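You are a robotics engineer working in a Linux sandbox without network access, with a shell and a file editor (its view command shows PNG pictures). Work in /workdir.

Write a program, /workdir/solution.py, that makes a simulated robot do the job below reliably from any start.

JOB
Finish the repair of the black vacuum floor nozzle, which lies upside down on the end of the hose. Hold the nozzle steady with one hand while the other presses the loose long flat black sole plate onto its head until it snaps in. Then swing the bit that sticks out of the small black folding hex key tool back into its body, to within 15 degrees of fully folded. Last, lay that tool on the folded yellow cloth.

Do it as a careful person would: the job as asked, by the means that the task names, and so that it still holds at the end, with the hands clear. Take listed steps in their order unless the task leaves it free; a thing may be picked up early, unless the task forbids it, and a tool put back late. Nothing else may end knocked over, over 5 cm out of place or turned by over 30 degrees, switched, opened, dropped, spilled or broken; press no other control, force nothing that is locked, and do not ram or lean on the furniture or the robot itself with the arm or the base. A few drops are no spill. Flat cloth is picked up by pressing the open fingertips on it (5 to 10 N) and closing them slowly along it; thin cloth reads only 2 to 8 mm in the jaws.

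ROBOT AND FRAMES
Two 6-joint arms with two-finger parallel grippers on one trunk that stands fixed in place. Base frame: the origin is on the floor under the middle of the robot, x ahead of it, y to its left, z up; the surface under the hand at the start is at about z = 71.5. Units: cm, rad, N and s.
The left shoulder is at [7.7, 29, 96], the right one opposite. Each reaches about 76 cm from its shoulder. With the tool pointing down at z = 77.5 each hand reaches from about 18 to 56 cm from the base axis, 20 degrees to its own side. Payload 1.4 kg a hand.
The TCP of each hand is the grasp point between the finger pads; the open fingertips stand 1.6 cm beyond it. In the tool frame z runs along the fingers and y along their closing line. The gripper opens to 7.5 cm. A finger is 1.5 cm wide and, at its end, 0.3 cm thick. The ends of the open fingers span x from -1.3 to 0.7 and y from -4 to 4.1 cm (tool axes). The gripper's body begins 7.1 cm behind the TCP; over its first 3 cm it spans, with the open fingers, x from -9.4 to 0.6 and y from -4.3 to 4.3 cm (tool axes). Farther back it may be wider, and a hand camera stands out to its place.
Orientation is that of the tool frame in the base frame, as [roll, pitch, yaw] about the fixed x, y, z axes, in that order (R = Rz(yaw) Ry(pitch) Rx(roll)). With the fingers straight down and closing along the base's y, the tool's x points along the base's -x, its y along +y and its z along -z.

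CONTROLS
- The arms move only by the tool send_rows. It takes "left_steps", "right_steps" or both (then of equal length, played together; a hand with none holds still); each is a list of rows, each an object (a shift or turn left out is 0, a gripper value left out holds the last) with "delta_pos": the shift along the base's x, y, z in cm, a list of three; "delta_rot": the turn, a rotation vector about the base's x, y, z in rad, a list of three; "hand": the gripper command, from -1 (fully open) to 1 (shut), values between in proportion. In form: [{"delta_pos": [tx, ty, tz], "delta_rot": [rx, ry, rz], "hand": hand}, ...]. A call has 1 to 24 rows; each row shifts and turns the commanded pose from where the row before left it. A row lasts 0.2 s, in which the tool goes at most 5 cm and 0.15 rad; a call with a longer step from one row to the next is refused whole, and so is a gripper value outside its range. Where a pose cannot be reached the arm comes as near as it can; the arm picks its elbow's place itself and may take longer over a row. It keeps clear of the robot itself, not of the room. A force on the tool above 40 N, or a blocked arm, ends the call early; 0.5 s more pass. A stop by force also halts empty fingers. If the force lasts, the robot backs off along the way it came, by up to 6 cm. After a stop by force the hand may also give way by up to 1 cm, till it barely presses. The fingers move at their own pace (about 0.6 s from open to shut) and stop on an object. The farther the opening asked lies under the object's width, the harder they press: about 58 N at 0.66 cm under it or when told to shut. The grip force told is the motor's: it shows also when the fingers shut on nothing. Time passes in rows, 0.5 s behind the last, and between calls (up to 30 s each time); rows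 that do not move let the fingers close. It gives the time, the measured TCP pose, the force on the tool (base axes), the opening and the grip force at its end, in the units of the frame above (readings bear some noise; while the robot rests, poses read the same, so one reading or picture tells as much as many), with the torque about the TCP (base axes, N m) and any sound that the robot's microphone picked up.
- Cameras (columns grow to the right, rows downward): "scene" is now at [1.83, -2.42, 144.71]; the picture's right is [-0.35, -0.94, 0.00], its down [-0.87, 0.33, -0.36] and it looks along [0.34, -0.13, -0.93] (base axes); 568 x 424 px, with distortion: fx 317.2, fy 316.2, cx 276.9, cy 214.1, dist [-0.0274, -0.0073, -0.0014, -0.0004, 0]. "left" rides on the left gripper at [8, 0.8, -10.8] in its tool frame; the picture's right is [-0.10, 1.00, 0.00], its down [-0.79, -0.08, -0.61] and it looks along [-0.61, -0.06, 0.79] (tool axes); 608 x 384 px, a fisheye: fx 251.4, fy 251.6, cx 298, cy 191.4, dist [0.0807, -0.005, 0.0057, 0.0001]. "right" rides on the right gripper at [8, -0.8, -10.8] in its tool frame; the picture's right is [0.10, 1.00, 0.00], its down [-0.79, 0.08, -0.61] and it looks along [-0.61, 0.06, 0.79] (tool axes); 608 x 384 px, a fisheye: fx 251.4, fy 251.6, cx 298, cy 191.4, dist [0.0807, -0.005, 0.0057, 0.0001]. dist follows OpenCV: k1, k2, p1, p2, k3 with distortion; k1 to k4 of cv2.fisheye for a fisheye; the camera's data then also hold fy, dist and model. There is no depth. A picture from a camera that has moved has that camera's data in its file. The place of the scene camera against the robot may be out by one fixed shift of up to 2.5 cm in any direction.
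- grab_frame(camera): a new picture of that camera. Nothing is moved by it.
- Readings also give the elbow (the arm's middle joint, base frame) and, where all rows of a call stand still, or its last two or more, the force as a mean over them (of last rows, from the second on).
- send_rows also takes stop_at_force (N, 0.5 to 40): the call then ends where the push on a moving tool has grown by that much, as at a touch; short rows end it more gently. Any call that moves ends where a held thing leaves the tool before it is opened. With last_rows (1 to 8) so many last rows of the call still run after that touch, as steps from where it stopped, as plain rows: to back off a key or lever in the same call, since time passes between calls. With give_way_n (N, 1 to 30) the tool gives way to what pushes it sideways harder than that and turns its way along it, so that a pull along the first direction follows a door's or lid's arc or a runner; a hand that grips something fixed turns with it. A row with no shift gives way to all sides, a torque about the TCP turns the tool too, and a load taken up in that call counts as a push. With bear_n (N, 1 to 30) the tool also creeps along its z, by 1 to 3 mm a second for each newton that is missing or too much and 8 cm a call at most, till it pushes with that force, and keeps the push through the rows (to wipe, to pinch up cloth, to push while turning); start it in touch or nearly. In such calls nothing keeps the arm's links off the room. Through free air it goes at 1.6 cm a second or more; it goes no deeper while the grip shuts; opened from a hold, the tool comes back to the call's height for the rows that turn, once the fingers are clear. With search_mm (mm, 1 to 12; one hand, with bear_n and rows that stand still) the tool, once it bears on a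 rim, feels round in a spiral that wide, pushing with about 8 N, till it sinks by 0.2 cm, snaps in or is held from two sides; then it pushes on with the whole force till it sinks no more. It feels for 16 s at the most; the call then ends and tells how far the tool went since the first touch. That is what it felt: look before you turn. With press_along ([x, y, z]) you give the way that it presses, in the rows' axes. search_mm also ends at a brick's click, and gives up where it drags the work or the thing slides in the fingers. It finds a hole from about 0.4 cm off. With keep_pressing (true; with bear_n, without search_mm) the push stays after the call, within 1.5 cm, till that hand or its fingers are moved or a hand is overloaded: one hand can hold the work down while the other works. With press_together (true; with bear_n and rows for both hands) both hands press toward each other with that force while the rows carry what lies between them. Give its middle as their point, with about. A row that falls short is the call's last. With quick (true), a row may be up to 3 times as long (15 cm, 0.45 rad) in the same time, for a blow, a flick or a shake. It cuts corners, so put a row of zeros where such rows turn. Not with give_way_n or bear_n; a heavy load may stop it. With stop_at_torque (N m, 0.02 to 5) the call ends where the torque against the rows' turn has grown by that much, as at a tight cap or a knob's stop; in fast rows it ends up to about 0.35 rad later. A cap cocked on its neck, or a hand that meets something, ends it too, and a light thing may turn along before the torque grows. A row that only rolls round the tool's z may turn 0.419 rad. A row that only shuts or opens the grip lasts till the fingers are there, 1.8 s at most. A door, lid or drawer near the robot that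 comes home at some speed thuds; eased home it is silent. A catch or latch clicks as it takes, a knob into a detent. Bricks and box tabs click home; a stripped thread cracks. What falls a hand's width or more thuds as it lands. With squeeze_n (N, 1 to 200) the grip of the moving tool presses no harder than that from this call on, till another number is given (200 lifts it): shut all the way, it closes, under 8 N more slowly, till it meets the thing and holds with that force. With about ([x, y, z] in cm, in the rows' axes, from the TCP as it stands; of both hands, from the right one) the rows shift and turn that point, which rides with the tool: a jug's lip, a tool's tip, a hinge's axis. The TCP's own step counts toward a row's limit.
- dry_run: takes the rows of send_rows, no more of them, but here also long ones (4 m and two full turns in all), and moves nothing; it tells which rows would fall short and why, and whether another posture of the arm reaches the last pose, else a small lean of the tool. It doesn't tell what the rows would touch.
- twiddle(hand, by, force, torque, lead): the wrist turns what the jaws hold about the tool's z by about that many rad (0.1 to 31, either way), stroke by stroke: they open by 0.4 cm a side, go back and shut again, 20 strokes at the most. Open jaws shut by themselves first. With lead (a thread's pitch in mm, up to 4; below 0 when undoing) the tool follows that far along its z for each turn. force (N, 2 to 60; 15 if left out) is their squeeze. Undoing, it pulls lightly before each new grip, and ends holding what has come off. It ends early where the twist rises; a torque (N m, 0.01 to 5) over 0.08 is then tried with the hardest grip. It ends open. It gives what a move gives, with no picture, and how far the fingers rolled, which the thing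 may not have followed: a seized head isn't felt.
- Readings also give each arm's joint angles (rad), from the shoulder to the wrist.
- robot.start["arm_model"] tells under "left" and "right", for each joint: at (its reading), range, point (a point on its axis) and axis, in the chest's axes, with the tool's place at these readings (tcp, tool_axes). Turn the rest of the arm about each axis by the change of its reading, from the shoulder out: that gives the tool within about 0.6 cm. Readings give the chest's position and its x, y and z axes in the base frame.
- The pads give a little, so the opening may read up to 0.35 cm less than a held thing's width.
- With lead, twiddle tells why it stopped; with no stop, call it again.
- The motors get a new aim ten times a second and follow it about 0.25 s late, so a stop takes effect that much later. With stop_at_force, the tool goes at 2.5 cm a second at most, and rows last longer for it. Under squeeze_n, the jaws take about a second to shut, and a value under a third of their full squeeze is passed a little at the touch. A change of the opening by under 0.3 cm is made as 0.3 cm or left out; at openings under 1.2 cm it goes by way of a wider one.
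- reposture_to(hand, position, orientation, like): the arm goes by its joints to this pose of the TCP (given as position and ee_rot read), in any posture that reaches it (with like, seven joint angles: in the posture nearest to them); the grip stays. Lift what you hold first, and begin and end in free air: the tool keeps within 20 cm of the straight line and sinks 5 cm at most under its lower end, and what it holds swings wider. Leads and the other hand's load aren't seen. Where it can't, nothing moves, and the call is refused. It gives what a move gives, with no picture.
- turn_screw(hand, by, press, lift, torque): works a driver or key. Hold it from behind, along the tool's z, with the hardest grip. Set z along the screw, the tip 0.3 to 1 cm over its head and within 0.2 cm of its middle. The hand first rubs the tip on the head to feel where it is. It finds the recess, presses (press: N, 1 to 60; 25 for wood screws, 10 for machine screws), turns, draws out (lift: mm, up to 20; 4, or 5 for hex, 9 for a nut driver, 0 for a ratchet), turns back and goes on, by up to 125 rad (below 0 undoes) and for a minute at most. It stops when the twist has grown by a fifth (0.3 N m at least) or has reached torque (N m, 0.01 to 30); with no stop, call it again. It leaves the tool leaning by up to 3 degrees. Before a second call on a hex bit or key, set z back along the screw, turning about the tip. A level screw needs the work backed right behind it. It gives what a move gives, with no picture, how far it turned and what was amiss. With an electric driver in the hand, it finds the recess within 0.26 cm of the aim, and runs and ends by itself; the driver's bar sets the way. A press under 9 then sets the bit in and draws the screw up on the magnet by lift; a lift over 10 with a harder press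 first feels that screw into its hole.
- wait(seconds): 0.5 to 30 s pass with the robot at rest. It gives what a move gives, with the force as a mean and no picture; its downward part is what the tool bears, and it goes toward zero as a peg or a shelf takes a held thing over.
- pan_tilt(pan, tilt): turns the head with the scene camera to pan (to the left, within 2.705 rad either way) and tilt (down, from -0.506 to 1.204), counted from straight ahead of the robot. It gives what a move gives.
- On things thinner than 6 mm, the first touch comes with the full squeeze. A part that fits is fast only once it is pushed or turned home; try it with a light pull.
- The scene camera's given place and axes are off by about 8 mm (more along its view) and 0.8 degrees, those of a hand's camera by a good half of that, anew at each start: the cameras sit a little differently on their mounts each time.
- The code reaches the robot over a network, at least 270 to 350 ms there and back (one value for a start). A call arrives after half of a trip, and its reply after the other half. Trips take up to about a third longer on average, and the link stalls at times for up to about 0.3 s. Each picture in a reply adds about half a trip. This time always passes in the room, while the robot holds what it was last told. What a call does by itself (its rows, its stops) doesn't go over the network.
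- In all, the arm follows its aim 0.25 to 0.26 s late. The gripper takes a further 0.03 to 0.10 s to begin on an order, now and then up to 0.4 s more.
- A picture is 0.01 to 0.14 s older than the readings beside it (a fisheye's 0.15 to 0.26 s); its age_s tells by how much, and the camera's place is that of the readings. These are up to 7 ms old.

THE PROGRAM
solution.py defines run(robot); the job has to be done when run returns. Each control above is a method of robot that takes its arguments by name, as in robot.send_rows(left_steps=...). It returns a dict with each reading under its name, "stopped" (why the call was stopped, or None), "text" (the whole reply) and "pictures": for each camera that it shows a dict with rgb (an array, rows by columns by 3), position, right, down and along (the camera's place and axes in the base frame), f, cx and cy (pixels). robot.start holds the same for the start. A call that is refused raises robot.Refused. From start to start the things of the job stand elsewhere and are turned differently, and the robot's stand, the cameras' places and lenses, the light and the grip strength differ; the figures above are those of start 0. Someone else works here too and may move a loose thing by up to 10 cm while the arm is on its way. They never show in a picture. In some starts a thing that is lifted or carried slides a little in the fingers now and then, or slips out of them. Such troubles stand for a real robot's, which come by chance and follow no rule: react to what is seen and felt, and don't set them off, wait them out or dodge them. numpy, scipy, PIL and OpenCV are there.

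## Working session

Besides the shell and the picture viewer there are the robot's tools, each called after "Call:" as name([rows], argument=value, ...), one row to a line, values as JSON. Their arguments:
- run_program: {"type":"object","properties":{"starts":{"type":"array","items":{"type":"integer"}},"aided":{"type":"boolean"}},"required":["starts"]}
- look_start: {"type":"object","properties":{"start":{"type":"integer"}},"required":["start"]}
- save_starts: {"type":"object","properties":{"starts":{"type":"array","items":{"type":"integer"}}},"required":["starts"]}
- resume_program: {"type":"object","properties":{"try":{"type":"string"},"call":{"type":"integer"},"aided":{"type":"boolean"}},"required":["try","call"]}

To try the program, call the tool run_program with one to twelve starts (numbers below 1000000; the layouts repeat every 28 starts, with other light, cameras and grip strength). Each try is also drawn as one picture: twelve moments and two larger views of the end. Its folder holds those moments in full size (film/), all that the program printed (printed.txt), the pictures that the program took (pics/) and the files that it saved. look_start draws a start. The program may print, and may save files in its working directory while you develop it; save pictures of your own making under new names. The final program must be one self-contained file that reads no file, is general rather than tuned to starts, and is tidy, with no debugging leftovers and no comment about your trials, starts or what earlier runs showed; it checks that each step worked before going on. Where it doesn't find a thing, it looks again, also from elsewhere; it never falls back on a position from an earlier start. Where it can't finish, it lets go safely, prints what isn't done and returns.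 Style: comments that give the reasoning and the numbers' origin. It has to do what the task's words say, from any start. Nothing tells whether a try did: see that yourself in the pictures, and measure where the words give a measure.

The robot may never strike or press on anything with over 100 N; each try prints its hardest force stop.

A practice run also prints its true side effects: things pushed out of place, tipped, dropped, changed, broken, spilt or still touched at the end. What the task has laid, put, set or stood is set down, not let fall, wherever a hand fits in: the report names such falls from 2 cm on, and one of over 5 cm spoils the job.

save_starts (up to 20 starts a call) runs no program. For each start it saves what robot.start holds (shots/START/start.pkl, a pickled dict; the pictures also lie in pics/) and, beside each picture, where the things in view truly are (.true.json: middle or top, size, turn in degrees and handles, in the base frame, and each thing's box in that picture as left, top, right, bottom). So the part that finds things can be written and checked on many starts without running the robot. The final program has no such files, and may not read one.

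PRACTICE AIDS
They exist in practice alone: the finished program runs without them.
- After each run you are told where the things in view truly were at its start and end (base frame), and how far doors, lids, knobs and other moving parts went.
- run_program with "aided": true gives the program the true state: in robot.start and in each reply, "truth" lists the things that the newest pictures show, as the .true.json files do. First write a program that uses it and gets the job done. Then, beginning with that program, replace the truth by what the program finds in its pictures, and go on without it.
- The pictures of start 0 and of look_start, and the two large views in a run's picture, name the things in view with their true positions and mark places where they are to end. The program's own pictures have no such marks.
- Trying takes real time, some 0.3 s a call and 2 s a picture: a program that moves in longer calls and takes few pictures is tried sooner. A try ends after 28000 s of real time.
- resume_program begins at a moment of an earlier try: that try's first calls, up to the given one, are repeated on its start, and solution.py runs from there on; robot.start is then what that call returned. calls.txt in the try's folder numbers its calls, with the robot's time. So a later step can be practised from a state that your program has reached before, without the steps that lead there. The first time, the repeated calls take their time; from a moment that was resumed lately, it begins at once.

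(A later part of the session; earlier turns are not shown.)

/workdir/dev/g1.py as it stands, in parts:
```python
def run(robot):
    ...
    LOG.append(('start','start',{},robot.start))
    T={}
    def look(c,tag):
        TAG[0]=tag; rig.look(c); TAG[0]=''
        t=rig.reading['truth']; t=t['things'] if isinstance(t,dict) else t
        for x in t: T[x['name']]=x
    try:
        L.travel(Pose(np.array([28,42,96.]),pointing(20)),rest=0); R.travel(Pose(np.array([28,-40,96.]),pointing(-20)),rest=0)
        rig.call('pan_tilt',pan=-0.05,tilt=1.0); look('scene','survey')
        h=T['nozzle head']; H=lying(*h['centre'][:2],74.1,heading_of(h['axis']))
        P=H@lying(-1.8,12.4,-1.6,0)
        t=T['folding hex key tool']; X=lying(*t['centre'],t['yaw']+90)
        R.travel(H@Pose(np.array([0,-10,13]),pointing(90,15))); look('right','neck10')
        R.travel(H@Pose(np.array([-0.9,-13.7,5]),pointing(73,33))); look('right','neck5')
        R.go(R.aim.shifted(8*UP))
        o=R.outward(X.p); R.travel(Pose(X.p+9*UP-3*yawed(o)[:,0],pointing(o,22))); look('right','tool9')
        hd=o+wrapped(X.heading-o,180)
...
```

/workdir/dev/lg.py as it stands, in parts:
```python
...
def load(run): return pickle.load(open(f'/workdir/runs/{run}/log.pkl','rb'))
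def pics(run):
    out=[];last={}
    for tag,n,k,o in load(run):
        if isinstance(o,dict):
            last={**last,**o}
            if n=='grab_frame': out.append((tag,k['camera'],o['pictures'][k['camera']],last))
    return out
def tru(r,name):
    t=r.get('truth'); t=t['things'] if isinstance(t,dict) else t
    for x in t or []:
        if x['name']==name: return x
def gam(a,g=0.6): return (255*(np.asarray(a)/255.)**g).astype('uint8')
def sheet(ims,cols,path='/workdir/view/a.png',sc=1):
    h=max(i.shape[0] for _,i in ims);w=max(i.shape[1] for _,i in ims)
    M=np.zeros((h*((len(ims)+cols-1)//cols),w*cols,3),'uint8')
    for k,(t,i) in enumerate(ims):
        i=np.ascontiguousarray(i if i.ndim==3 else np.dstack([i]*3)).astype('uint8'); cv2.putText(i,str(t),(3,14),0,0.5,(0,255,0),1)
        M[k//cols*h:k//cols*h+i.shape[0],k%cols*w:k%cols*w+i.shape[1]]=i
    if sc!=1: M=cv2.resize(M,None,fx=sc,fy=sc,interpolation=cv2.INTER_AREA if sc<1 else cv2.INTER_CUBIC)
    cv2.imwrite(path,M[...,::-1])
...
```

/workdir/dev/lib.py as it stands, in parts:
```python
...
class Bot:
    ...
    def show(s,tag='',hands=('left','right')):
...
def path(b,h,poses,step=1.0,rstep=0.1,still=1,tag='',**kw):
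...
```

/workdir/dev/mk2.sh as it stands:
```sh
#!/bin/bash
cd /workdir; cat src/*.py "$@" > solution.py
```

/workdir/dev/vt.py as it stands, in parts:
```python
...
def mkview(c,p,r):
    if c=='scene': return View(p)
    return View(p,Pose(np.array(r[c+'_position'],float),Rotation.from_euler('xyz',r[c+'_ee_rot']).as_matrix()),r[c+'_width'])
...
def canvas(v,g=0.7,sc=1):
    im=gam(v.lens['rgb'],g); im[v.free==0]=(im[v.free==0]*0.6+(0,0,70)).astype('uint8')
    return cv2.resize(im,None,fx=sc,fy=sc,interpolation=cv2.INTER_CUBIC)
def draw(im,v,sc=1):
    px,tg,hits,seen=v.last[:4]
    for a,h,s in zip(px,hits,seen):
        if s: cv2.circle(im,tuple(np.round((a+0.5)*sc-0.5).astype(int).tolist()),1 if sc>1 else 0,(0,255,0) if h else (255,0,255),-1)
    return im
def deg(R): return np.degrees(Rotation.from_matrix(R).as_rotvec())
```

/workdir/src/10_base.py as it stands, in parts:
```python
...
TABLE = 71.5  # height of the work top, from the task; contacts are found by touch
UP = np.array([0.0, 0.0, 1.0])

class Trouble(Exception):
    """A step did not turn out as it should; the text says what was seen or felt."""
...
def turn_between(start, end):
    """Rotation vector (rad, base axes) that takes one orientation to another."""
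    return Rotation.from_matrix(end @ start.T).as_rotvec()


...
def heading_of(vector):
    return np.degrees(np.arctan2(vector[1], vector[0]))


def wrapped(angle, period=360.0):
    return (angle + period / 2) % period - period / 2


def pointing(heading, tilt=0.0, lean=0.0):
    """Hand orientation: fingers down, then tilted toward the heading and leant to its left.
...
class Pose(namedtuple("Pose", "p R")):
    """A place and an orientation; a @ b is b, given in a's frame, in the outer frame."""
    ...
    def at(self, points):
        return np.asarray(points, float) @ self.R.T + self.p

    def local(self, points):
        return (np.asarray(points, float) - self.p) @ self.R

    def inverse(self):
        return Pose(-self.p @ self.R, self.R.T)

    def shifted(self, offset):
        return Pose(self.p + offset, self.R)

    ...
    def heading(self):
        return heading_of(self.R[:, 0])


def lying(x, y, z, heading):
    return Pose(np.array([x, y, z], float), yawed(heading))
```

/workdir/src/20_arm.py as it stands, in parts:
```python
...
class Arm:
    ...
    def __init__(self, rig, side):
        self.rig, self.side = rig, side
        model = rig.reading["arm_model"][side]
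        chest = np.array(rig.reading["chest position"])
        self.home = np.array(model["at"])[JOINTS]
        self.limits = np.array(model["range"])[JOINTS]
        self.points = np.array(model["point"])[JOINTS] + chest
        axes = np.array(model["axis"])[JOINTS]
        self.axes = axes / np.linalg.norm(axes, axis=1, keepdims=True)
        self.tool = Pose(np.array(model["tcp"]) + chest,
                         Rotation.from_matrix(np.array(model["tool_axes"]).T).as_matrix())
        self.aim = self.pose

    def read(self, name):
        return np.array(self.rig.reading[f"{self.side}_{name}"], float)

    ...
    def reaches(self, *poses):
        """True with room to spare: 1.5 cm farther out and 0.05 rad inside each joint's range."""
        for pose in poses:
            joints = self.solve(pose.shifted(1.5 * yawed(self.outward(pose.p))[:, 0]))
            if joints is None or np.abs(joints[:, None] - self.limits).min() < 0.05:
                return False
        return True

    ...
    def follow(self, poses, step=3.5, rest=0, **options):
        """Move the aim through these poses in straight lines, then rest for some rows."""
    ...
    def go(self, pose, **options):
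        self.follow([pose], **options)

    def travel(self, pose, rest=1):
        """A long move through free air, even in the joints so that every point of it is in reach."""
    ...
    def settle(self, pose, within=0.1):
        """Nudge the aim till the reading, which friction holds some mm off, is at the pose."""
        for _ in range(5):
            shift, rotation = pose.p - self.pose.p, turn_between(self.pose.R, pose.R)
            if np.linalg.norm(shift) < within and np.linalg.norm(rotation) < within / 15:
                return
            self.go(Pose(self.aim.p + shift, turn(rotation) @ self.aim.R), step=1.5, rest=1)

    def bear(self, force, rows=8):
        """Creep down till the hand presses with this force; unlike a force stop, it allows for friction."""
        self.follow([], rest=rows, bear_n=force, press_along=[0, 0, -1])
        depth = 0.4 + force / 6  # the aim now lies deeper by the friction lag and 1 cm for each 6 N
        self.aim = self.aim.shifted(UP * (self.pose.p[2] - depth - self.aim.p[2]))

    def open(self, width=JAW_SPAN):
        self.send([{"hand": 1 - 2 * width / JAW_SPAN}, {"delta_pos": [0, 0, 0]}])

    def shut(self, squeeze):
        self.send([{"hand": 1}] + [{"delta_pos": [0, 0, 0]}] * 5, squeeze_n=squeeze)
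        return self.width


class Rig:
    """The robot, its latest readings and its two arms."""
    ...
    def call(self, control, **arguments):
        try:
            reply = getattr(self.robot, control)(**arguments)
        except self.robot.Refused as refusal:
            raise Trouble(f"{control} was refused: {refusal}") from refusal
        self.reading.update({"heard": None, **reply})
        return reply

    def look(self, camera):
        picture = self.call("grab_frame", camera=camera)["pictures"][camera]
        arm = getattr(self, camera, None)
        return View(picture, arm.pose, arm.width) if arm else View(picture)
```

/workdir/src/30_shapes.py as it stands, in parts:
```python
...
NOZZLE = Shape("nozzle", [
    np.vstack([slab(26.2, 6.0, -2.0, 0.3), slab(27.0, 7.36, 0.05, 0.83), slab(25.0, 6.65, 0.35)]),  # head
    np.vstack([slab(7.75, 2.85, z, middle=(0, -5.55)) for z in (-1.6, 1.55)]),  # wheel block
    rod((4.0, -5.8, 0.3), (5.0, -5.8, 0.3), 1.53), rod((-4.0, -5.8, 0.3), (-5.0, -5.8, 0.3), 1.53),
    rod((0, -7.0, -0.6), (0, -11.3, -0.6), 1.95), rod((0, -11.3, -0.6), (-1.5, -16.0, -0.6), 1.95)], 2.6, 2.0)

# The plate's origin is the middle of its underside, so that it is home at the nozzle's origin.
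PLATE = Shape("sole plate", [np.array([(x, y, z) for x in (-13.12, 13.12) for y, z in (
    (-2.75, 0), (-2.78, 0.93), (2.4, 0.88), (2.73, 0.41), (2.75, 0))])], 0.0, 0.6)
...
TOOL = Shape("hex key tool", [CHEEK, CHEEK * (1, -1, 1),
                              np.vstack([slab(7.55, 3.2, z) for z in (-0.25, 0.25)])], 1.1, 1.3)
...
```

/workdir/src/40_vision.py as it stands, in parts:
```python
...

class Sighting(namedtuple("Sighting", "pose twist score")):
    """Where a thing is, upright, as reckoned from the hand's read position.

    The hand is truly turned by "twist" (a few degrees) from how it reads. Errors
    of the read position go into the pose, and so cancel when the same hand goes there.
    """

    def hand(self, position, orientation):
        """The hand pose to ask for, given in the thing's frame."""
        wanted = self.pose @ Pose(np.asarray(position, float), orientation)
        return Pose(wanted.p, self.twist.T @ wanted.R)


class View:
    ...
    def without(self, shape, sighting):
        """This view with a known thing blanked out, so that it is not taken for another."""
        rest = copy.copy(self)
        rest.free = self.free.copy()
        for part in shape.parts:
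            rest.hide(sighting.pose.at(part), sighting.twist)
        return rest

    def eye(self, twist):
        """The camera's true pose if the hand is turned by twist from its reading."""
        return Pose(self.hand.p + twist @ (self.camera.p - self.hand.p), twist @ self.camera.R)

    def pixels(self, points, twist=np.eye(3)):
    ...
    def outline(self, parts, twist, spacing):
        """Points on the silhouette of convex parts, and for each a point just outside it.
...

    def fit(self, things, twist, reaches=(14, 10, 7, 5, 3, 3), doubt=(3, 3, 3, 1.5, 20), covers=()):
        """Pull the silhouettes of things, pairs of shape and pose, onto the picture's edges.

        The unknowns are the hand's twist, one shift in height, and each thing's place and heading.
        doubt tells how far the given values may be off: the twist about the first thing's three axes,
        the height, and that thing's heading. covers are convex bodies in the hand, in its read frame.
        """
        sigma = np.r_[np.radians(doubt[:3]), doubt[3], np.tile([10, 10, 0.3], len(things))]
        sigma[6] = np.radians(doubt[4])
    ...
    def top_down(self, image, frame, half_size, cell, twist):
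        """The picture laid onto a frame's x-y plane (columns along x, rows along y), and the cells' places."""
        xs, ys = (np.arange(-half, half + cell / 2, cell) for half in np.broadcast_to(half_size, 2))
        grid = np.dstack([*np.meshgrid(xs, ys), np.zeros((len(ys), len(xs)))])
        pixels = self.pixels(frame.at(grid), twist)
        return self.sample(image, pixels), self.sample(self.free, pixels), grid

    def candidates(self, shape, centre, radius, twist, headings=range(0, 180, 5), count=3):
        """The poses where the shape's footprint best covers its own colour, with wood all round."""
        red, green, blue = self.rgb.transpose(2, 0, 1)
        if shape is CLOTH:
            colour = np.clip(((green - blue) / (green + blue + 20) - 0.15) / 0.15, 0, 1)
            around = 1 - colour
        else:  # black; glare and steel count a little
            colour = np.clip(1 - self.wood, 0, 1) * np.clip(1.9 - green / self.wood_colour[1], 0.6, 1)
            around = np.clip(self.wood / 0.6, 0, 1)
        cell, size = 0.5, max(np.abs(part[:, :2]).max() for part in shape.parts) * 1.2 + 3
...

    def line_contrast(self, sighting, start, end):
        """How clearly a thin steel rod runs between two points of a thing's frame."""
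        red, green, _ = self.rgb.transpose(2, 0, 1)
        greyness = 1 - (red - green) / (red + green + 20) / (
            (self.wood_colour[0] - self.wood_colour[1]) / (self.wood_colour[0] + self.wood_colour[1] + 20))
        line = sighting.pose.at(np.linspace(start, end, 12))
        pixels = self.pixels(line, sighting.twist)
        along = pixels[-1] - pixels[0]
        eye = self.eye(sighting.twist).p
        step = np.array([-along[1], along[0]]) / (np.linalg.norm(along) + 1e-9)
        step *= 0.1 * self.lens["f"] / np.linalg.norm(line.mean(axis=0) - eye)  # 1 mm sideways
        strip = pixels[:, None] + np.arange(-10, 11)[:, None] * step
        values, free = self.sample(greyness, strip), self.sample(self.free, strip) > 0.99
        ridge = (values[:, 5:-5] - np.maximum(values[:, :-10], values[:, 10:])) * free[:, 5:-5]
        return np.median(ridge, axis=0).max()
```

```bash
cd /workdir; python3 - <<'E'
p='src/40_vision.py'; s=open(p).read()
s=s.replace('''    def line_contrast(self''','''    def find(self, shape, centre, radius, twist=np.eye(3), headings=range(0, 180, 5)):
        """The best sighting of a thing within radius of a place, or None."""
        # The scene camera is far off and sits firmly; a hand's camera is near and may be twisted.
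        options = dict(reaches=(4, 3, 3), doubt=(0.1, 0.1, 0.1, 1, 10)) if self.hand is self.camera else \\
            dict(reaches=(20, 14, 10, 7, 5, 3, 3), doubt=(3, 3, 3, 1.5, 10))
        found = [self.fit([(shape, rough.pose)], twist, **options)[0]
                 for rough in self.candidates(shape, centre, radius, twist, headings, 12 if shape is TOOL else 3)]
        found = [one for one in found if one.score > GOOD_FIT and (shape is not TOOL or self.mottled(one))]
        return max(found, key=lambda one: one.score, default=None)

    def mottled(self, sighting):
        """Black with bright steel between, unlike the plug, the brushes and the steel dish."""
        green = self.top_down(self.rgb[..., 1], sighting.pose, (3.8, 1.6), 0.2, sighting.twist)[0]
        dark, bright = np.percentile(green, [10, 95]) / self.wood_colour[1]
        return dark < 0.9 and bright > 1.0

    def line_contrast(self''')
s=s.replace("headings=range(0, 180, 5), count=3):\n        \"\"\"The poses","headings, count):\n        \"\"\"The poses")
s=s.replace('''class Sighting(''','''GOOD_FIT = 0.45  # share of an outline that must lie on edges; true ones give over 0.55, clutter about 0.3


class Sighting(''')
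open(p,'w').write(s)
p='src/30_shapes.py'; s=open(p).read()
s=s.replace('''# The plate's origin''','''HEAD = NOZZLE._replace(parts=NOZZLE.parts[:4])  # what shows of it while the other hand holds the neck

# The plate's origin''')
open(p,'w').write(s)
p='src/20_arm.py'; s=open(p).read()
s=s.replace('''        self.aim = self.pose

    def read''','''        self.aim = self.pose
        self.twist = np.eye(3)  # how the hand was last seen to be turned from its reading

    def read''')
s=s.replace('''    def open(self, width''','''    def rise(self, height):
        """Lift straight up out of a touch. The aim is taken anew: friction holds the hand just below it."""
        self.go(Pose(np.r_[self.aim.p[:2], self.pose.p[2] + height + 0.5], self.aim.R), rest=1)
        self.aim = self.aim.shifted(UP * (self.pose.p[2] + 0.5 - self.aim.p[2]))

    def open(self, width''')
open(p,'w').write(s)
E
cat > src/50_find.py <<'E'
# ---------------------------------------------------------------- finding things

def park(arm):
    """Take a hand out to its own side, high over the table and out of the scene camera's way."""
    side = np.sign(arm.points[0][1])
    if arm.pose.p[2] < TABLE + 10:
        arm.go(arm.aim.shifted(UP * (TABLE + 12 - arm.pose.p[2])))
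    arm.travel(Pose(np.array([28, 42 * side, 96.0]), pointing(20 * side)), rest=0)


def survey(rig, shape):
    """Find a thing with the scene camera, straight ahead first and then to the sides and farther off."""
    for pan, tilt in ((-0.05, 1.0), (-0.5, 1.0), (0.4, 1.0), (-0.05, 0.7)):
        rig.call("pan_tilt", pan=pan, tilt=tilt)
        view = rig.look("scene")
        found = view.find(NOZZLE, *WORKPLACE, headings=range(0, 360, 5))
        if shape is not NOZZLE:
            found = (view.without(NOZZLE, found) if found else view).find(shape, *WORKPLACE)
        if found:
            return found
    raise Trouble(f"the {shape.name} is not to be seen")


def stance(arm, frame, position, heading, tilts):
    """The hand at a place in a frame, with the first of these tilts that lets it get there."""
    for tilt in tilts:
        pose = frame @ Pose(np.array(position, float), pointing(heading, tilt))
        if arm.reaches(pose):
            return pose
    raise Trouble(f"the {arm.side} hand cannot reach {np.round(frame.at(position))}")


def near(heading, spread=15):
    return heading + np.arange(-spread, spread + 1, 5)


def facing(sighting, heading):
    """An outline is the same turned end for end; this is the sighting that points nearest to the heading."""
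    flip = 180 * (abs(wrapped(sighting.pose.heading - heading)) > 90)
    return sighting._replace(pose=sighting.pose @ lying(0, 0, 0, flip))


def sight(arm, view, shape, guess, radius, headings):
    found = view.find(shape, guess.p, radius, arm.twist, headings)
    if not found:
        raise Trouble(f"the {arm.side} hand does not see the {shape.name} near {np.round(guess.p)}")
    arm.twist = found.twist
    return found

E
sed -i 's|^UP = np.array|WORKPLACE = ((48, 0), 40)  # middle and radius of all that the hands can get at\nUP = np.array|' src/10_base.py
cat > src/60_plate.py <<'E'
# ---------------------------------------------------------------- step 1: the sole plate

NECK = np.array([-0.9, -13.7, -0.5])  # the straight piece of the neck, far enough back to leave room for the other hand
NECK_HEADING = 73  # its direction in the nozzle's frame
TIP = 1.6  # the fingertips end this far below the TCP, at any tilt from 0 to 35 degrees


def hold_nozzle(rig):
    """Grip the neck with the right hand; gives the nozzle's pose."""
    hand = rig.right
    nozzle = survey(rig, NOZZLE)
    hand.travel(stance(hand, nozzle.pose, (0, -10, 13), 90, (15, 25, 35)))
    nozzle = sight(hand, rig.look("right"), NOZZLE, nozzle.pose, 12, near(nozzle.pose.heading, 30))
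    grip = pointing(NECK_HEADING, 33)
    hand.travel(nozzle.hand(NECK + 5.5 * UP, grip))
    nozzle = sight(hand, rig.look("right"), NOZZLE, nozzle.pose, 3, near(nozzle.pose.heading, 5))
    note('neck', nozzle, 'H')
    hand.go(nozzle.hand(NECK + 0.4 * UP, grip), step=2, rest=1)
    hand.settle(nozzle.hand(NECK + 0.3 * UP, grip), within=0.25)
    if abs(hand.shut(30) - 3.9) > 0.4:  # the neck is 3.9 thick
        raise Trouble(f"the jaws read {hand.width:.1f} cm on the nozzle's neck")
    return nozzle.pose


def plate_grip(hand, plate, head):
    """Where along the plate, and at what tilt, the hand can both fetch and place it: as central as may be."""
    for along in (-5, -7, -9, -11):
        for tilt in (28, 34, 38):
            grip = Pose(np.array([along, 0, TIP]), pointing(0, tilt))
            if hand.reaches(*((frame @ grip).shifted(height * UP) for frame in (plate, head) for height in (0, 4))):
                return grip
    raise Trouble("the sole plate is out of reach")


def fetch_plate(rig, nozzle):
    """Grip the plate by its long edges; gives the head and the plate as the left hand saw them."""
    hand = rig.left
    plate = facing(survey(rig, PLATE), nozzle.heading)
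    hand.travel(stance(hand, plate.pose, (-9, -5, 14), 0, (15, 25, 35, 45)))
    view = rig.look("left")
    head = sight(hand, view, HEAD, nozzle, 5, near(nozzle.heading))
    plate = facing(sight(hand, view.without(NOZZLE, head), PLATE, plate.pose, 13, range(0, 180, 5)), nozzle.heading)
    plate, head = view.fit([(PLATE, plate.pose), (HEAD, head.pose)], plate.twist)
    note('over', plate, 'P'); note('over', head, 'H')
    grip = plate_grip(hand, plate.pose, head.pose)
    hand.travel(plate.hand(grip.p + 3 * UP, grip.R))
    view = rig.look("left")
    plate = facing(sight(hand, view.without(NOZZLE, head), PLATE, plate.pose, 3, near(plate.pose.heading, 5)),
                   nozzle.heading)
    head = sight(hand, view, HEAD, head.pose, 3, near(head.pose.heading, 5))
    plate, head = view.fit([(PLATE, plate.pose), (HEAD, head.pose)], plate.twist)
    note('pre', plate, 'P'); note('pre', head, 'H')
    hand.twist = plate.twist
    hand.go(plate.hand(grip.p + 1.0 * UP, grip.R), step=2, rest=1)
    hand.settle(plate.hand(grip.p + 0.8 * UP, grip.R), within=0.2)
    hand.bear(3)
    print('touch', plate.pose.local(hand.pose.p), grip.p)
    if abs(hand.shut(50) - 5.5) > 0.3:  # the plate is 5.5 wide
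        raise Trouble(f"the jaws read {hand.width:.1f} cm on the sole plate")
    return head, plate, grip


def place_plate(rig, head, plate, grip):
    hand = rig.left
    across = head.pose.local(plate.pose.p)[1]
    # Out from under whatever overhangs its far end, then up beside the head.
    sideways = -np.clip(across - 9.5, 0, 3) * head.pose.R[:, 1]
    hand.rise(1.0)
    hand.follow([hand.aim.shifted(sideways), hand.aim.shifted(sideways + 3.2 * UP)], step=1.5, rest=1)
    true = Pose(hand.pose.p, hand.twist @ hand.pose.R)
    guess = true @ grip.inverse()
    view = rig.look("left")
    plate = view.fit([(PLATE, guess)], hand.twist, reaches=(20, 14, 10, 7, 5, 3, 3), doubt=(3, 3, 3, 1.5, 5))[0]
    held = plate.pose.inverse() @ Pose(hand.pose.p, plate.twist @ hand.pose.R)
    print('held', round(plate.score, 2), held.p, np.degrees(turn_between(grip.R, held.R)))
    note('held', plate, 'P')
    for height in (1.8, 1.0):
        hand.go(head.hand(held.p + height * UP, held.R), step=2, rest=1)
        hand.settle(head.hand(held.p + height * UP, held.R), within=0.15)
        view = rig.look("left")
        cover = (hand.pose @ held.inverse()).at(PLATE.parts[0])
        head = view.fit([(HEAD, head.pose)], head.twist, covers=[cover], reaches=(20, 14, 10, 7, 5, 3, 3))[0]
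        note('hover', head, 'H')
        seat(head, hand, held)
    hand.settle(head.hand(held.p + 0.9 * UP, held.R), within=0.08)
    seat(head, hand, held)
    hand.bear(3, rows=6)
    seat(head, hand, held)
    rig.look("left"); rel('down')
    hand.open(6.3)
    hand.rise(3)
    rig.look("left"); rel('released')
    return head


def fit_plate(rig):
    nozzle = hold_nozzle(rig)
    head = place_plate(rig, *fetch_plate(rig, nozzle))
    hand = rig.left
    for position, tilts in (((-5, 0, 6), (12, 20, 28, 35)), ((-8, 0, 4), (0, 8, 16, 24, 32))):
        hand.travel(stance(hand, head.pose, position, 0, tilts))
        view = rig.look("left")
        head = view.fit([(HEAD, head.pose)], head.twist, reaches=(20, 14, 10, 7, 5, 3, 3))[0]
        note('top', head, 'H'); rel('top')

E
cat > dev/spy.py <<'E'

# ================= development only
import pickle, time, inspect, traceback
np.set_printoptions(precision=2, suppress=True, linewidth=200)
LOG=[]; TAG=['']; TRUTH={}; NOTES=[]
class Spy:
    def __init__(s,r):
        s._r=r; s.Refused=r.Refused; s.start=r.start; LOG.append(('start','start',{},r.start)); s.see(r.start)
    def see(s,o):
        t=o.get('truth')
        if isinstance(t,dict): t=t.get('things')
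        for x in t or []: TRUTH[x['name']]=x
    def __getattr__(s,n):
        f=getattr(s._r,n)
        def g(**k):
            fr=[x.function for x in inspect.stack(0)[1:7] if x.function not in('call','look','send','follow','go','g')]
            o=f(**k); LOG.append((fr[0] if fr else '',n,k,o)); s.see(o); return o
        return g
def true_pose(k):
    x=TRUTH.get({'H':'nozzle head','P':'nozzle sole plate','T':'folding hex key tool'}[k])
    if not x: return None
    hd=heading_of(x['axis']) if k!='T' and 'axis' in x else x['yaw']+90*(k=='T')
    return lying(*x['centre'][:2],x['centre'][2]+{'H':1.3,'P':-0.5,'T':0}[k],hd)
def note(tag,s,k):
    NOTES.append((len(LOG),tag,k,tuple(s.pose),s.twist,s.score))
    t=true_pose(k); e=''
    if t: e='err %s %.1f'%(t.local(s.pose.p),wrapped(s.pose.heading-t.heading,180))
    print(len(LOG)-1,tag,k,'%.2f'%s.score,s.pose.p,'%.1f'%s.pose.heading,'tw',np.degrees(Rotation.from_matrix(s.pose.R.T@s.twist@s.pose.R).as_rotvec()).round(1),e)
def rel(tag):
    h,p=true_pose('H'),true_pose('P')
    if h and p: print(len(LOG)-1,tag,'TRUE plate in head',h.local(p.p),'%.1f'%wrapped(p.heading-h.heading,180))
def seat(head,hand,held):
    q=head.pose.inverse()@Pose(hand.pose.p,head.twist@hand.pose.R)@held.inverse()
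    print('   est plate in head',q.p,np.degrees(Rotation.from_matrix(q.R).as_rotvec())); rel('  ')
def dump():
    pickle.dump(LOG,open('log.pkl','wb')); pickle.dump(NOTES,open('notes.pkl','wb'))
E
cat > dev/r1.py <<'E'
def run(robot):
    rig=Rig(Spy(robot))
    try:
        park(rig.left); park(rig.right)
        fit_plate(rig)
    except Trouble as e: print('TROUBLE',e)
    except Exception: print(traceback.format_exc())
    dump()
E
dev/mk2.sh dev/spy.py dev/r1.py; python3 -c "import solution"; python3 - <<'E'
import sys; sys.path.insert(0,'/workdir/dev')
from lg import *
P=pics('021_start11'); 
for n in ('nozzle head','nozzle sole plate','folding hex key tool'):
    for t,c,p,r in P:
        if tru(r,n): print(tru(r,n)); break
E
```

```text
{'name': 'nozzle head', 'centre': [50.2, 2.9, 72.8], 'moves': 'turns', 'axis': [0.56, -0.83, 0.0], 'pivot': [46.4, 0.4, 73.5], 'now': 0.0, 'shut_open': [-14.0, 14.0]}
{'name': 'nozzle sole plate', 'centre': [59.5, 11.4, 72.0], 'size': [10.4, 26.8, 1.0], 'yaw': -135.0, 'tilt': 0, 'foot_top_z': [71.5, 72.5]}
{'name': 'folding hex key tool', 'centre': [54.7, -16.0, 72.6], 'size': [4.1, 8.2, 2.2], 'yaw': -50.0, 'tilt': 1, 'foot_top_z': [71.4, 73.8]}
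```

```bash
cd /workdir; sed -i "s/else x\['yaw'\]+90\*(k=='T')/else x['yaw']+(90 if k=='T' else 79)/" dev/spy.py; dev/mk2.sh dev/spy.py dev/r1.py
```

```text
(no output)
```

Call:
run_program(starts=[2], aided=true)

```text
start 2: the program ran to its end; ended at 16 s after 8 calls; force stops 0; side effects: none; picture: runs/022_start2/film.png
truly, at the start (base frame, cm): vacuum floor nozzle middle [48.8, -1.5, 73.5], turned 105.0 degrees; nozzle head middle [57.2, 2.9, 72.8], turned to 0.0 degrees (shut -14.0, open 14.0); folding hex key tool middle [61.7, -16.6, 72.6], turned -175.0 degrees; folded cleaning cloth middle [43.1, -27.6, 72.5], turned -135.0 degrees; vacuum hose handle middle [34.3, -13.0, 73.4], turned 105.0 degrees; steel parts dish middle [47.7, -44.2, 72.3], turned -131.0 degrees; far nozzle wheel middle [54.9, -4.0, 74.4], turned to 0.0 degrees (shut 0.0, open 360.0); near nozzle wheel middle [49.9, 3.4, 74.4], turned to 0.0 degrees (shut 0.0, open 360.0)
truly, at the end (base frame, cm): vacuum floor nozzle middle [48.8, -1.5, 73.5], turned 105.0 degrees; nozzle head middle [57.2, 2.9, 72.8], turned to 0.0 degrees (shut -14.0, open 14.0); fold-out cross-head bit middle [61.9, -21.8, 72.5], turned to 178.0 degrees (shut 0.0, open 180.0); folding hex key tool middle [61.7, -16.6, 72.6], turned -175.0 degrees; folded cleaning cloth middle [43.1, -27.6, 72.5], turned -135.0 degrees; near nozzle wheel middle [49.9, 3.4, 74.4], turned to 0.0 degrees (shut 0.0, open 360.0); far nozzle wheel middle [54.9, -4.0, 74.4], turned to 0.0 degrees (shut 0.0, open 360.0); plastic chip middle [33.0, -4.8, 71.6], turned -165.0 degrees; vacuum hose handle middle [34.3, -13.0, 73.4], turned 105.0 degrees; two millimetre hex key middle [62.7,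 -18.6, 72.6], turned to 0.0 degrees (shut 0.0, open 180.0); nozzle sole plate middle [66.5, 11.4, 72.0], turned -135.0 degrees; grit crumb middle [61.3, -30.5, 71.7], turned 153.0 degrees; grit crumb middle [59.4, -31.9, 71.8], turned 16.0 degrees; grit crumb middle [58.1, -33.6, 71.7], turned -117.0 degrees; grit crumb middle [62.7, -32.3, 71.8], turned -118.0 degrees; grit crumb middle [61.0, -34.2, 71.8], turned 5.0 degrees
truly, parts that move: nozzle head turns from -14 (shut) to 14 (open) degrees: 0 at the start, 0 to 0 on the way, 0 at the end; far nozzle wheel turns from 0 (shut) to 360 (open) degrees: 0 at the start, 0 to 0 on the way, 0 at the end; near nozzle wheel turns from 0 (shut) to 360 (open) degrees: 0 at the start, 0 to 0 on the way, 0 at the end; hand vacuum switch turns from -11 (shut) to 11 (open) degrees: -11 at the start, -11 to -11 on the way, -11 at the end; fold-out cross-head bit turns from 0 (shut) to 180 (open) degrees: 178 at the start, 178 to 178 on the way, 178 at the end; six millimetre hex key turns from 0 (shut) to 180 (open) degrees: 0 at the start, 0 to 0 on the way, 0 at the end; five millimetre hex key turns from 0 (shut) to 180 (open) degrees: 0 at the start, 0 to 0 on the way, 0 at the end; four millimetre hex key turns from 0 (shut) to 180 (open) degrees: 0 at the start, 0 to 0 on the way, 0 at the end
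TROUBLE the right hand does not see the nozzle near [57.  4. 74.]
```

```bash
cd /workdir; cat > /tmp/t5.py <<'E'
exec(open('/workdir/dev/vt.py').read())
I=np.eye(3)
P=pics('022_start2'); H=lying(57.2,2.9,74.1,-56); ims=[]
for t,c,p,r in P[1:]:
    v=mkview(c,p,r)
    cs=v.candidates(NOZZLE,H.p,4,I,near(-56,5),3); print([(s.score,s.pose.p) for s in cs])
    s=v.fit([(NOZZLE,cs[0].pose if cs else H)],I,reaches=(20,14,10,7,5,3,3),doubt=(3,3,3,1.5,10))[0]; print(s.score,s.pose.p,s.pose.heading,deg(s.twist))
    ims.append((t,draw(canvas(v),v)))
sheet(ims,2)
E
python3 /tmp/t5.py
```

```text
[(np.float32(0.6618894), array([56.79,  3.49, 74.1 ]))]
0.6158536585365854 [56.86  4.2  73.67] -51.04882578797121 [ 2.64  2.14 -0.  ]
[(np.float32(0.30704665), array([53.29,  2.99, 74.1 ]))]
0.272 [55.39  4.05 74.44] -48.91659753462082 [-0.25  2.54 -0.18]
```

View /workdir/view/a.png

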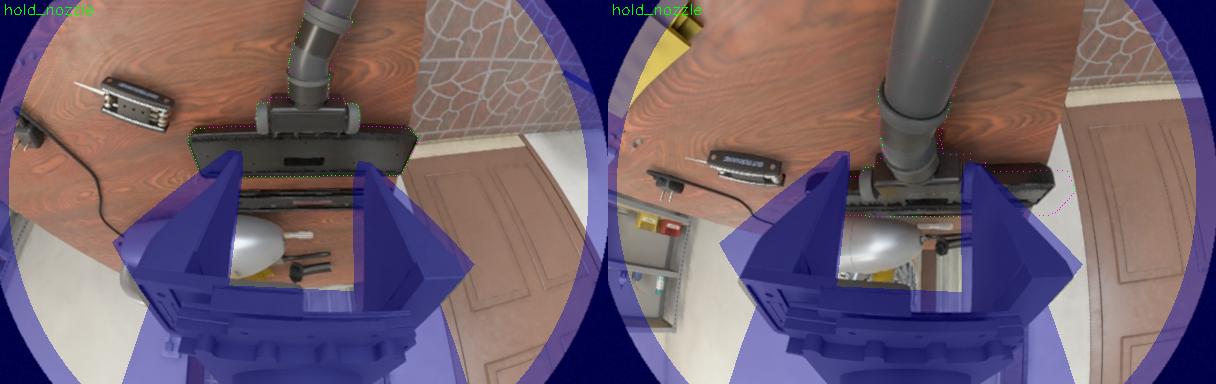

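```bash
cd /workdir; cat >> src/50_find.py <<'E'

def track(arm, view, things, covers=()):
    """Follow things, pairs of shape and last sighting, into a nearer view of the same hand."""
    found = view.fit([(shape, last.pose) for shape, last in things], things[0][1].twist, covers=covers)
    if found[0].score < GOOD_FIT:
        raise Trouble(f"the {things[0][0].name} is no longer where the {arm.side} hand saw it")
    arm.twist = found[0].twist
    return found

E
python3 - <<'E'
p='/workdir/src/40_vision.py'; s=open(p).read()
s=s.replace("def fit(self, things, twist, reaches=(14, 10, 7, 5, 3, 3), doubt=(3, 3, 3, 1.5, 20), covers=()):","def fit(self, things, twist, reaches=(20, 14, 10, 7, 5, 3, 3), doubt=(3, 3, 3, 1.5, 10), covers=()):")
s=s.replace('''if self.hand is self.camera else \\
            dict(reaches=(20, 14, 10, 7, 5, 3, 3), doubt=(3, 3, 3, 1.5, 10))''','''if self.hand is self.camera else {}''')
open(p,'w').write(s)
p='/workdir/src/60_plate.py'; s=open(p).read()
s=s.replace('''    nozzle = sight(hand, rig.look("right"), NOZZLE, nozzle.pose, 3, near(nozzle.pose.heading, 5))
''','''    note('neck', nozzle, 'H')
    nozzle, = track(hand, rig.look("right"), [(NOZZLE, nozzle)])
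''')
s=s.replace('''    view = rig.look("left")
    plate = facing(sight(hand, view.without(NOZZLE, head), PLATE, plate.pose, 3, near(plate.pose.heading, 5)),
                   nozzle.heading)
    head = sight(hand, view, HEAD, head.pose, 3, near(head.pose.heading, 5))
    plate, head = view.fit([(PLATE, plate.pose), (HEAD, head.pose)], plate.twist)
''','''    plate, head = track(hand, rig.look("left"), [(PLATE, plate), (HEAD, head)])
''')
s=s.replace(", reaches=(20, 14, 10, 7, 5, 3, 3)","")
open(p,'w').write(s)
E
cat > dev/show.py <<'E'
"""python3 dev/show.py RUN cols [tags]: pictures of notes with the noted pose drawn"""
exec(open('/workdir/dev/vt.py').read())
def notes(run): return pickle.load(open(f'/workdir/runs/{run}/notes.pkl','rb'))
def view_at(L,n):
    last={}
    for i,(tag,c,k,o) in enumerate(L[:n]):
        last={**last,**o}
        if c=='grab_frame': cur=(i,k['camera'],o['pictures'][k['camera']],last)
    return cur[0],mkview(*cur[1:])
SH={'H':NOZZLE,'P':PLATE,'T':TOOL}
def overlay(im,v,shape,pose,tw,sc=1,col=(0,255,0)):
    pts=v.outline([pose.at(q) for q in shape.parts],tw,0.4)[0]
    for a in v.pixels(pts,tw): cv2.circle(im,tuple(np.round((a+0.5)*sc-0.5).astype(int).tolist()),1 if sc>1 else 0,col,-1)
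if __name__=='__main__':
    run=sys.argv[1]; L=load(run); ims={}
    for n,tag,k,pose,tw,sc in notes(run):
        if sys.argv[3:] and tag not in sys.argv[3:]: continue
        i,v=view_at(L,n)
        if i not in ims: ims[i]=(f'{i} {tag}',gam(v.lens['rgb'],0.65))
        overlay(ims[i][1],v,SH[k],Pose(*pose),tw)
    sheet(list(ims.values()),int(sys.argv[2]))
E
dev/mk2.sh dev/spy.py dev/r1.py
```

```text
(no output)
```

Call:
run_program(starts=[2], aided=true)

```text
start 2: the program ran to its end; ended at 16 s after 8 calls; force stops 0; side effects: none; picture: runs/023_start2/film.png
truly, at the start (base frame, cm): vacuum floor nozzle middle [48.8, -1.5, 73.5], turned 105.0 degrees; nozzle head middle [57.2, 2.9, 72.8], turned to 0.0 degrees (shut -14.0, open 14.0); folding hex key tool middle [61.7, -16.6, 72.6], turned -175.0 degrees; folded cleaning cloth middle [43.1, -27.6, 72.5], turned -135.0 degrees; vacuum hose handle middle [34.3, -13.0, 73.4], turned 105.0 degrees; steel parts dish middle [47.7, -44.2, 72.3], turned -131.0 degrees; far nozzle wheel middle [54.9, -4.0, 74.4], turned to 0.0 degrees (shut 0.0, open 360.0); near nozzle wheel middle [49.9, 3.4, 74.4], turned to 0.0 degrees (shut 0.0, open 360.0)
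truly, at the end (base frame, cm): vacuum floor nozzle middle [48.8, -1.5, 73.5], turned 105.0 degrees; nozzle head middle [57.2, 2.9, 72.8], turned to 0.0 degrees (shut -14.0, open 14.0); fold-out cross-head bit middle [61.9, -21.8, 72.5], turned to 178.0 degrees (shut 0.0, open 180.0); folding hex key tool middle [61.7, -16.6, 72.6], turned -175.0 degrees; folded cleaning cloth middle [43.1, -27.6, 72.5], turned -135.0 degrees; near nozzle wheel middle [49.9, 3.4, 74.4], turned to 0.0 degrees (shut 0.0, open 360.0); far nozzle wheel middle [54.9, -4.0, 74.4], turned to 0.0 degrees (shut 0.0, open 360.0); plastic chip middle [33.0, -4.8, 71.6], turned -165.0 degrees; vacuum hose handle middle [34.3, -13.0, 73.4], turned 105.0 degrees; nozzle sole plate middle [66.5, 11.4, 72.0], turned -135.0 degrees; grit crumb middle [61.3, -30.5, 71.7], turned 153.0 degrees; grit crumb middle [59.4, -31.9, 71.8], turned 16.0 degrees; grit crumb middle [58.1, -33.6, 71.7], turned -117.0 degrees; grit crumb middle [62.7, -32.3, 71.8], turned -118.0 degrees; grit crumb middle [61.0, -34.2, 71.8], turned 5.0 degrees; grit crumb middle [60.0, -35.2, 71.8], turned -154.0 degrees
truly, parts that move: nozzle head turns from -14 (shut) to 14 (open) degrees: 0 at the start, 0 to 0 on the way, 0 at the end; far nozzle wheel turns from 0 (shut) to 360 (open) degrees: 0 at the start, 0 to 0 on the way, 0 at the end; near nozzle wheel turns from 0 (shut) to 360 (open) degrees: 0 at the start, 0 to 0 on the way, 0 at the end; hand vacuum switch turns from -11 (shut) to 11 (open) degrees: -11 at the start, -11 to -11 on the way, -11 at the end; fold-out cross-head bit turns from 0 (shut) to 180 (open) degrees: 178 at the start, 178 to 178 on the way, 178 at the end; six millimetre hex key turns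 from 0 (shut) to 180 (open) degrees: 0 at the start, 0 to 0 on the way, 0 at the end; five millimetre hex key turns from 0 (shut) to 180 (open) degrees: 0 at the start, 0 to 0 on the way, 0 at the end; four millimetre hex key turns from 0 (shut) to 180 (open) degrees: 0 at the start, 0 to 0 on the way, 0 at the end
7 neck H 0.63 [56.84  4.22 73.64] -50.9 tw [-0.   3.4  0.1] err [-1.3   0.44 -0.46] 5.1
TROUBLE the nozzle is no longer where the right hand saw it
```

```bash
cd /workdir; cat > /tmp/t5.py <<'E'
exec(open('/workdir/dev/show.py').read().split("if __name__")[0])
run='023_start2'; L=load(run); n,tag,k,pose,tw,sc=notes(run)[0]; pose=Pose(*pose)
ims=[]
for m in (n,len(L)):
    i,v=view_at(L,m)
    im=canvas(v,sc=2); overlay(im,v,NOZZLE,pose,tw,2,(255,255,0))
    s=v.fit([(NOZZLE,pose)],tw)[0]; print(s.score,s.pose.p,s.pose.heading,deg(s.twist))
    ims.append((i,draw(im,v,2)[:480,200:1100]))
sheet(ims,1)
E
python3 /tmp/t5.py
```

```text
0.6181818181818182 [56.78  4.22 73.6 ] -50.94140727055846 [2.62 2.42 0.06]
0.2558139534883721 [55.25  4.22 74.25] -49.18435141631796 [ 2.77  3.01 -0.12]
```

View /workdir/view/a.png

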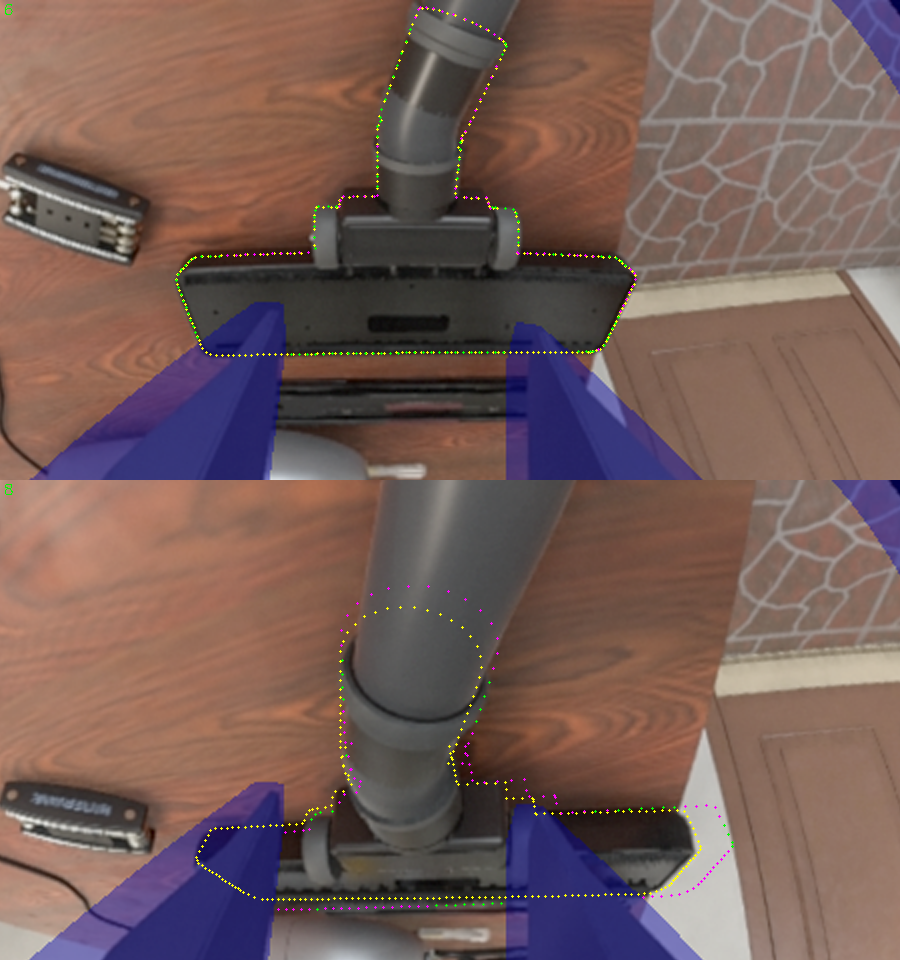

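```bash
cd /workdir; python3 - <<'E'
p='/workdir/src/60_plate.py'; s=open(p).read()
s=s.replace('''    note('neck', nozzle, 'H')
    nozzle, = track(hand, rig.look("right"), [(NOZZLE, nozzle)])
''','')
open(p,'w').write(s)
E
dev/mk2.sh dev/spy.py dev/r1.py
```

```text
(no output)
```

Call:
run_program(starts=[2], aided=true)

```text
start 2: the program ran to its end; ended at 69 s after 44 calls; force stops 0; side effects: floor nozzle is still touched; picture: runs/024_start2/film.png
truly, at the start (base frame, cm): vacuum floor nozzle middle [48.8, -1.5, 73.5], turned 105.0 degrees; nozzle head middle [57.2, 2.9, 72.8], turned to 0.0 degrees (shut -14.0, open 14.0); folding hex key tool middle [61.7, -16.6, 72.6], turned -175.0 degrees; folded cleaning cloth middle [43.1, -27.6, 72.5], turned -135.0 degrees; vacuum hose handle middle [34.3, -13.0, 73.4], turned 105.0 degrees; steel parts dish middle [47.7, -44.2, 72.3], turned -131.0 degrees; far nozzle wheel middle [54.9, -4.0, 74.4], turned to 0.0 degrees (shut 0.0, open 360.0); near nozzle wheel middle [49.9, 3.4, 74.4], turned to 0.0 degrees (shut 0.0, open 360.0)
truly, at the end (base frame, cm): vacuum floor nozzle middle [48.8, -1.4, 73.5], turned 106.0 degrees; nozzle head middle [57.2, 3.1, 72.8], turned to -0.0 degrees (shut -14.0, open 14.0); fold-out cross-head bit middle [61.9, -21.8, 72.5], turned to 178.0 degrees (shut 0.0, open 180.0); folding hex key tool middle [61.7, -16.6, 72.6], turned -175.0 degrees; folded cleaning cloth middle [43.1, -27.6, 72.5], turned -135.0 degrees; near nozzle wheel middle [49.9, 3.4, 74.4], turned to 0.0 degrees (shut 0.0, open 360.0); nozzle sole plate middle [57.7, 3.6, 74.8], turned -136.0 degrees; far nozzle wheel middle [54.9, -3.9, 74.4], turned to 0.0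 degrees (shut 0.0, open 360.0); plastic chip middle [33.0, -4.8, 71.6], turned -165.0 degrees; vacuum hose handle middle [34.4, -13.0, 73.4], turned 105.0 degrees; six millimetre hex key middle [60.9, -14.5, 72.7], turned to 0.0 degrees (shut 0.0, open 180.0); five millimetre hex key middle [61.8, -14.5, 72.7], turned to 0.0 degrees (shut 0.0, open 180.0); hand vacuum dust cup middle [78.6, 7.3, 76.8], turned -140.0 degrees; clear-handled screwdriver middle [79.9, 13.6, 72.0], turned -144.0 degrees; grit crumb middle [61.3, -30.5, 71.7], turned 153.0 degrees; grit crumb middle [59.4, -31.9, 71.8], turned 16.0 degrees
truly, parts that move: nozzle head turns from -14 (shut) to 14 (open) degrees: 0 at the start, -0.1 to 0.5 on the way, -0 at the end; far nozzle wheel turns from 0 (shut) to 360 (open) degrees: 0 at the start, 0 to 0 on the way, 0 at the end; near nozzle wheel turns from 0 (shut) to 360 (open) degrees: 0 at the start, 0 to 0 on the way, 0 at the end; hand vacuum switch turns from -11 (shut) to 11 (open) degrees: -11 at the start, -11 to -11 on the way, -11 at the end; fold-out cross-head bit turns from 0 (shut) to 180 (open) degrees: 178 at the start, 178 to 178 on the way, 178 at the end; six millimetre hex key turns from 0 (shut) to 180 (open) degrees: 0 at the start, 0 to 0 on the way, 0 at the end; five millimetre hex key turns from 0 (shut) to 180 (open) degrees: 0 at the start, 0 to 0 on the way, 0 at the end; four millimetre hex key turns from 0 (shut) to 180 (open) degrees: 0 at the start, 0 to 0 on the way, 0 at the end
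7 neck H 0.65 [56.88  4.2  73.69] -51.1 tw [0.1 3.3 0.1] err [-1.26  0.46 -0.41] 4.9
14 over P 0.83 [66.87 10.79 71.41] -53.9 tw [-1.1 -2.4  0.2] err [ 0.71 -0.04 -0.09] 2.1
14 over H 0.77 [57.33  2.86 74.96] -54.4 tw [-1.  -2.4  0.2] err [0.19 0.02 0.86] 1.6
16 pre P 0.82 [66.82 11.41 71.54] -53.7 tw [-1.  -1.6  0.2] err [0.17 0.27 0.04] 2.3
16 pre H 0.33 [57.78  3.8  75.09] -55.8 tw [-0.9 -1.6  0.2] err [-0.34  0.93  0.99] 0.2
touch [-5.05 -0.16  1.54] [-5.   0.   1.6]
held 0.89 [-4.34 -0.41  1.59] [ 0.73 -1.03  0.3 ]
23 held P 0.89 [64.02 11.27 74.  ] -54.4 tw [-0.2 -2.7  0.2] err [-0.3   0.23  0.3 ] 1.6
26 hover H 0.59 [57.25  4.82 75.55] -54.5 tw [-1.7 -4.   0.1] err [-1.47  1.07  1.35] 1.0
   est plate in head [ 1.17 -0.11  1.6 ] [-0.68 -2.6  -1.46]
26    TRUE plate in head [-0.02  0.5   2.5 ] -2.5
30 hover H 0.40 [57.58  4.14 75.81] -54.6 tw [ 0.1 -3.5  0.1] err [-0.72  0.96  1.71] 0.6
   est plate in head [-0.84  0.29  0.68] [2.05 0.66 0.31]
30    TRUE plate in head [-1.31  0.91  2.  ] -0.8
   est plate in head [-0.07 -0.03  0.71] [-0.15  0.23 -0.06]
35    TRUE plate in head [-0.46  0.56  2.1 ] -1.8
   est plate in head [ 0.19  0.11 -0.39] [ 0.08 -0.17  0.01]
36    TRUE plate in head [-0.21  0.75  1.  ] -1.8
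37 down TRUE plate in head [-0.21  0.75  1.  ] -1.8
40 released TRUE plate in head [-0.13  0.7   0.2 ] -1.8
42 top H 0.78 [57.15  3.14 74.74] -53.7 tw [-0.9 -2.1  0. ] err [-0.06 -0.01  0.64] 1.5
42 top TRUE plate in head [-0.13  0.7   0.2 ] -1.8
44 top H 0.70 [57.16  3.25 75.05] -53.7 tw [-2.2 -2.3  0. ] err [-0.15  0.06  0.95] 1.5
44 top TRUE plate in head [-0.13  0.7   0.2 ] -1.8
```

```bash
cd /workdir; python3 dev/show.py 024_start2 3 over pre held hover top
```

```text
(no output)
```

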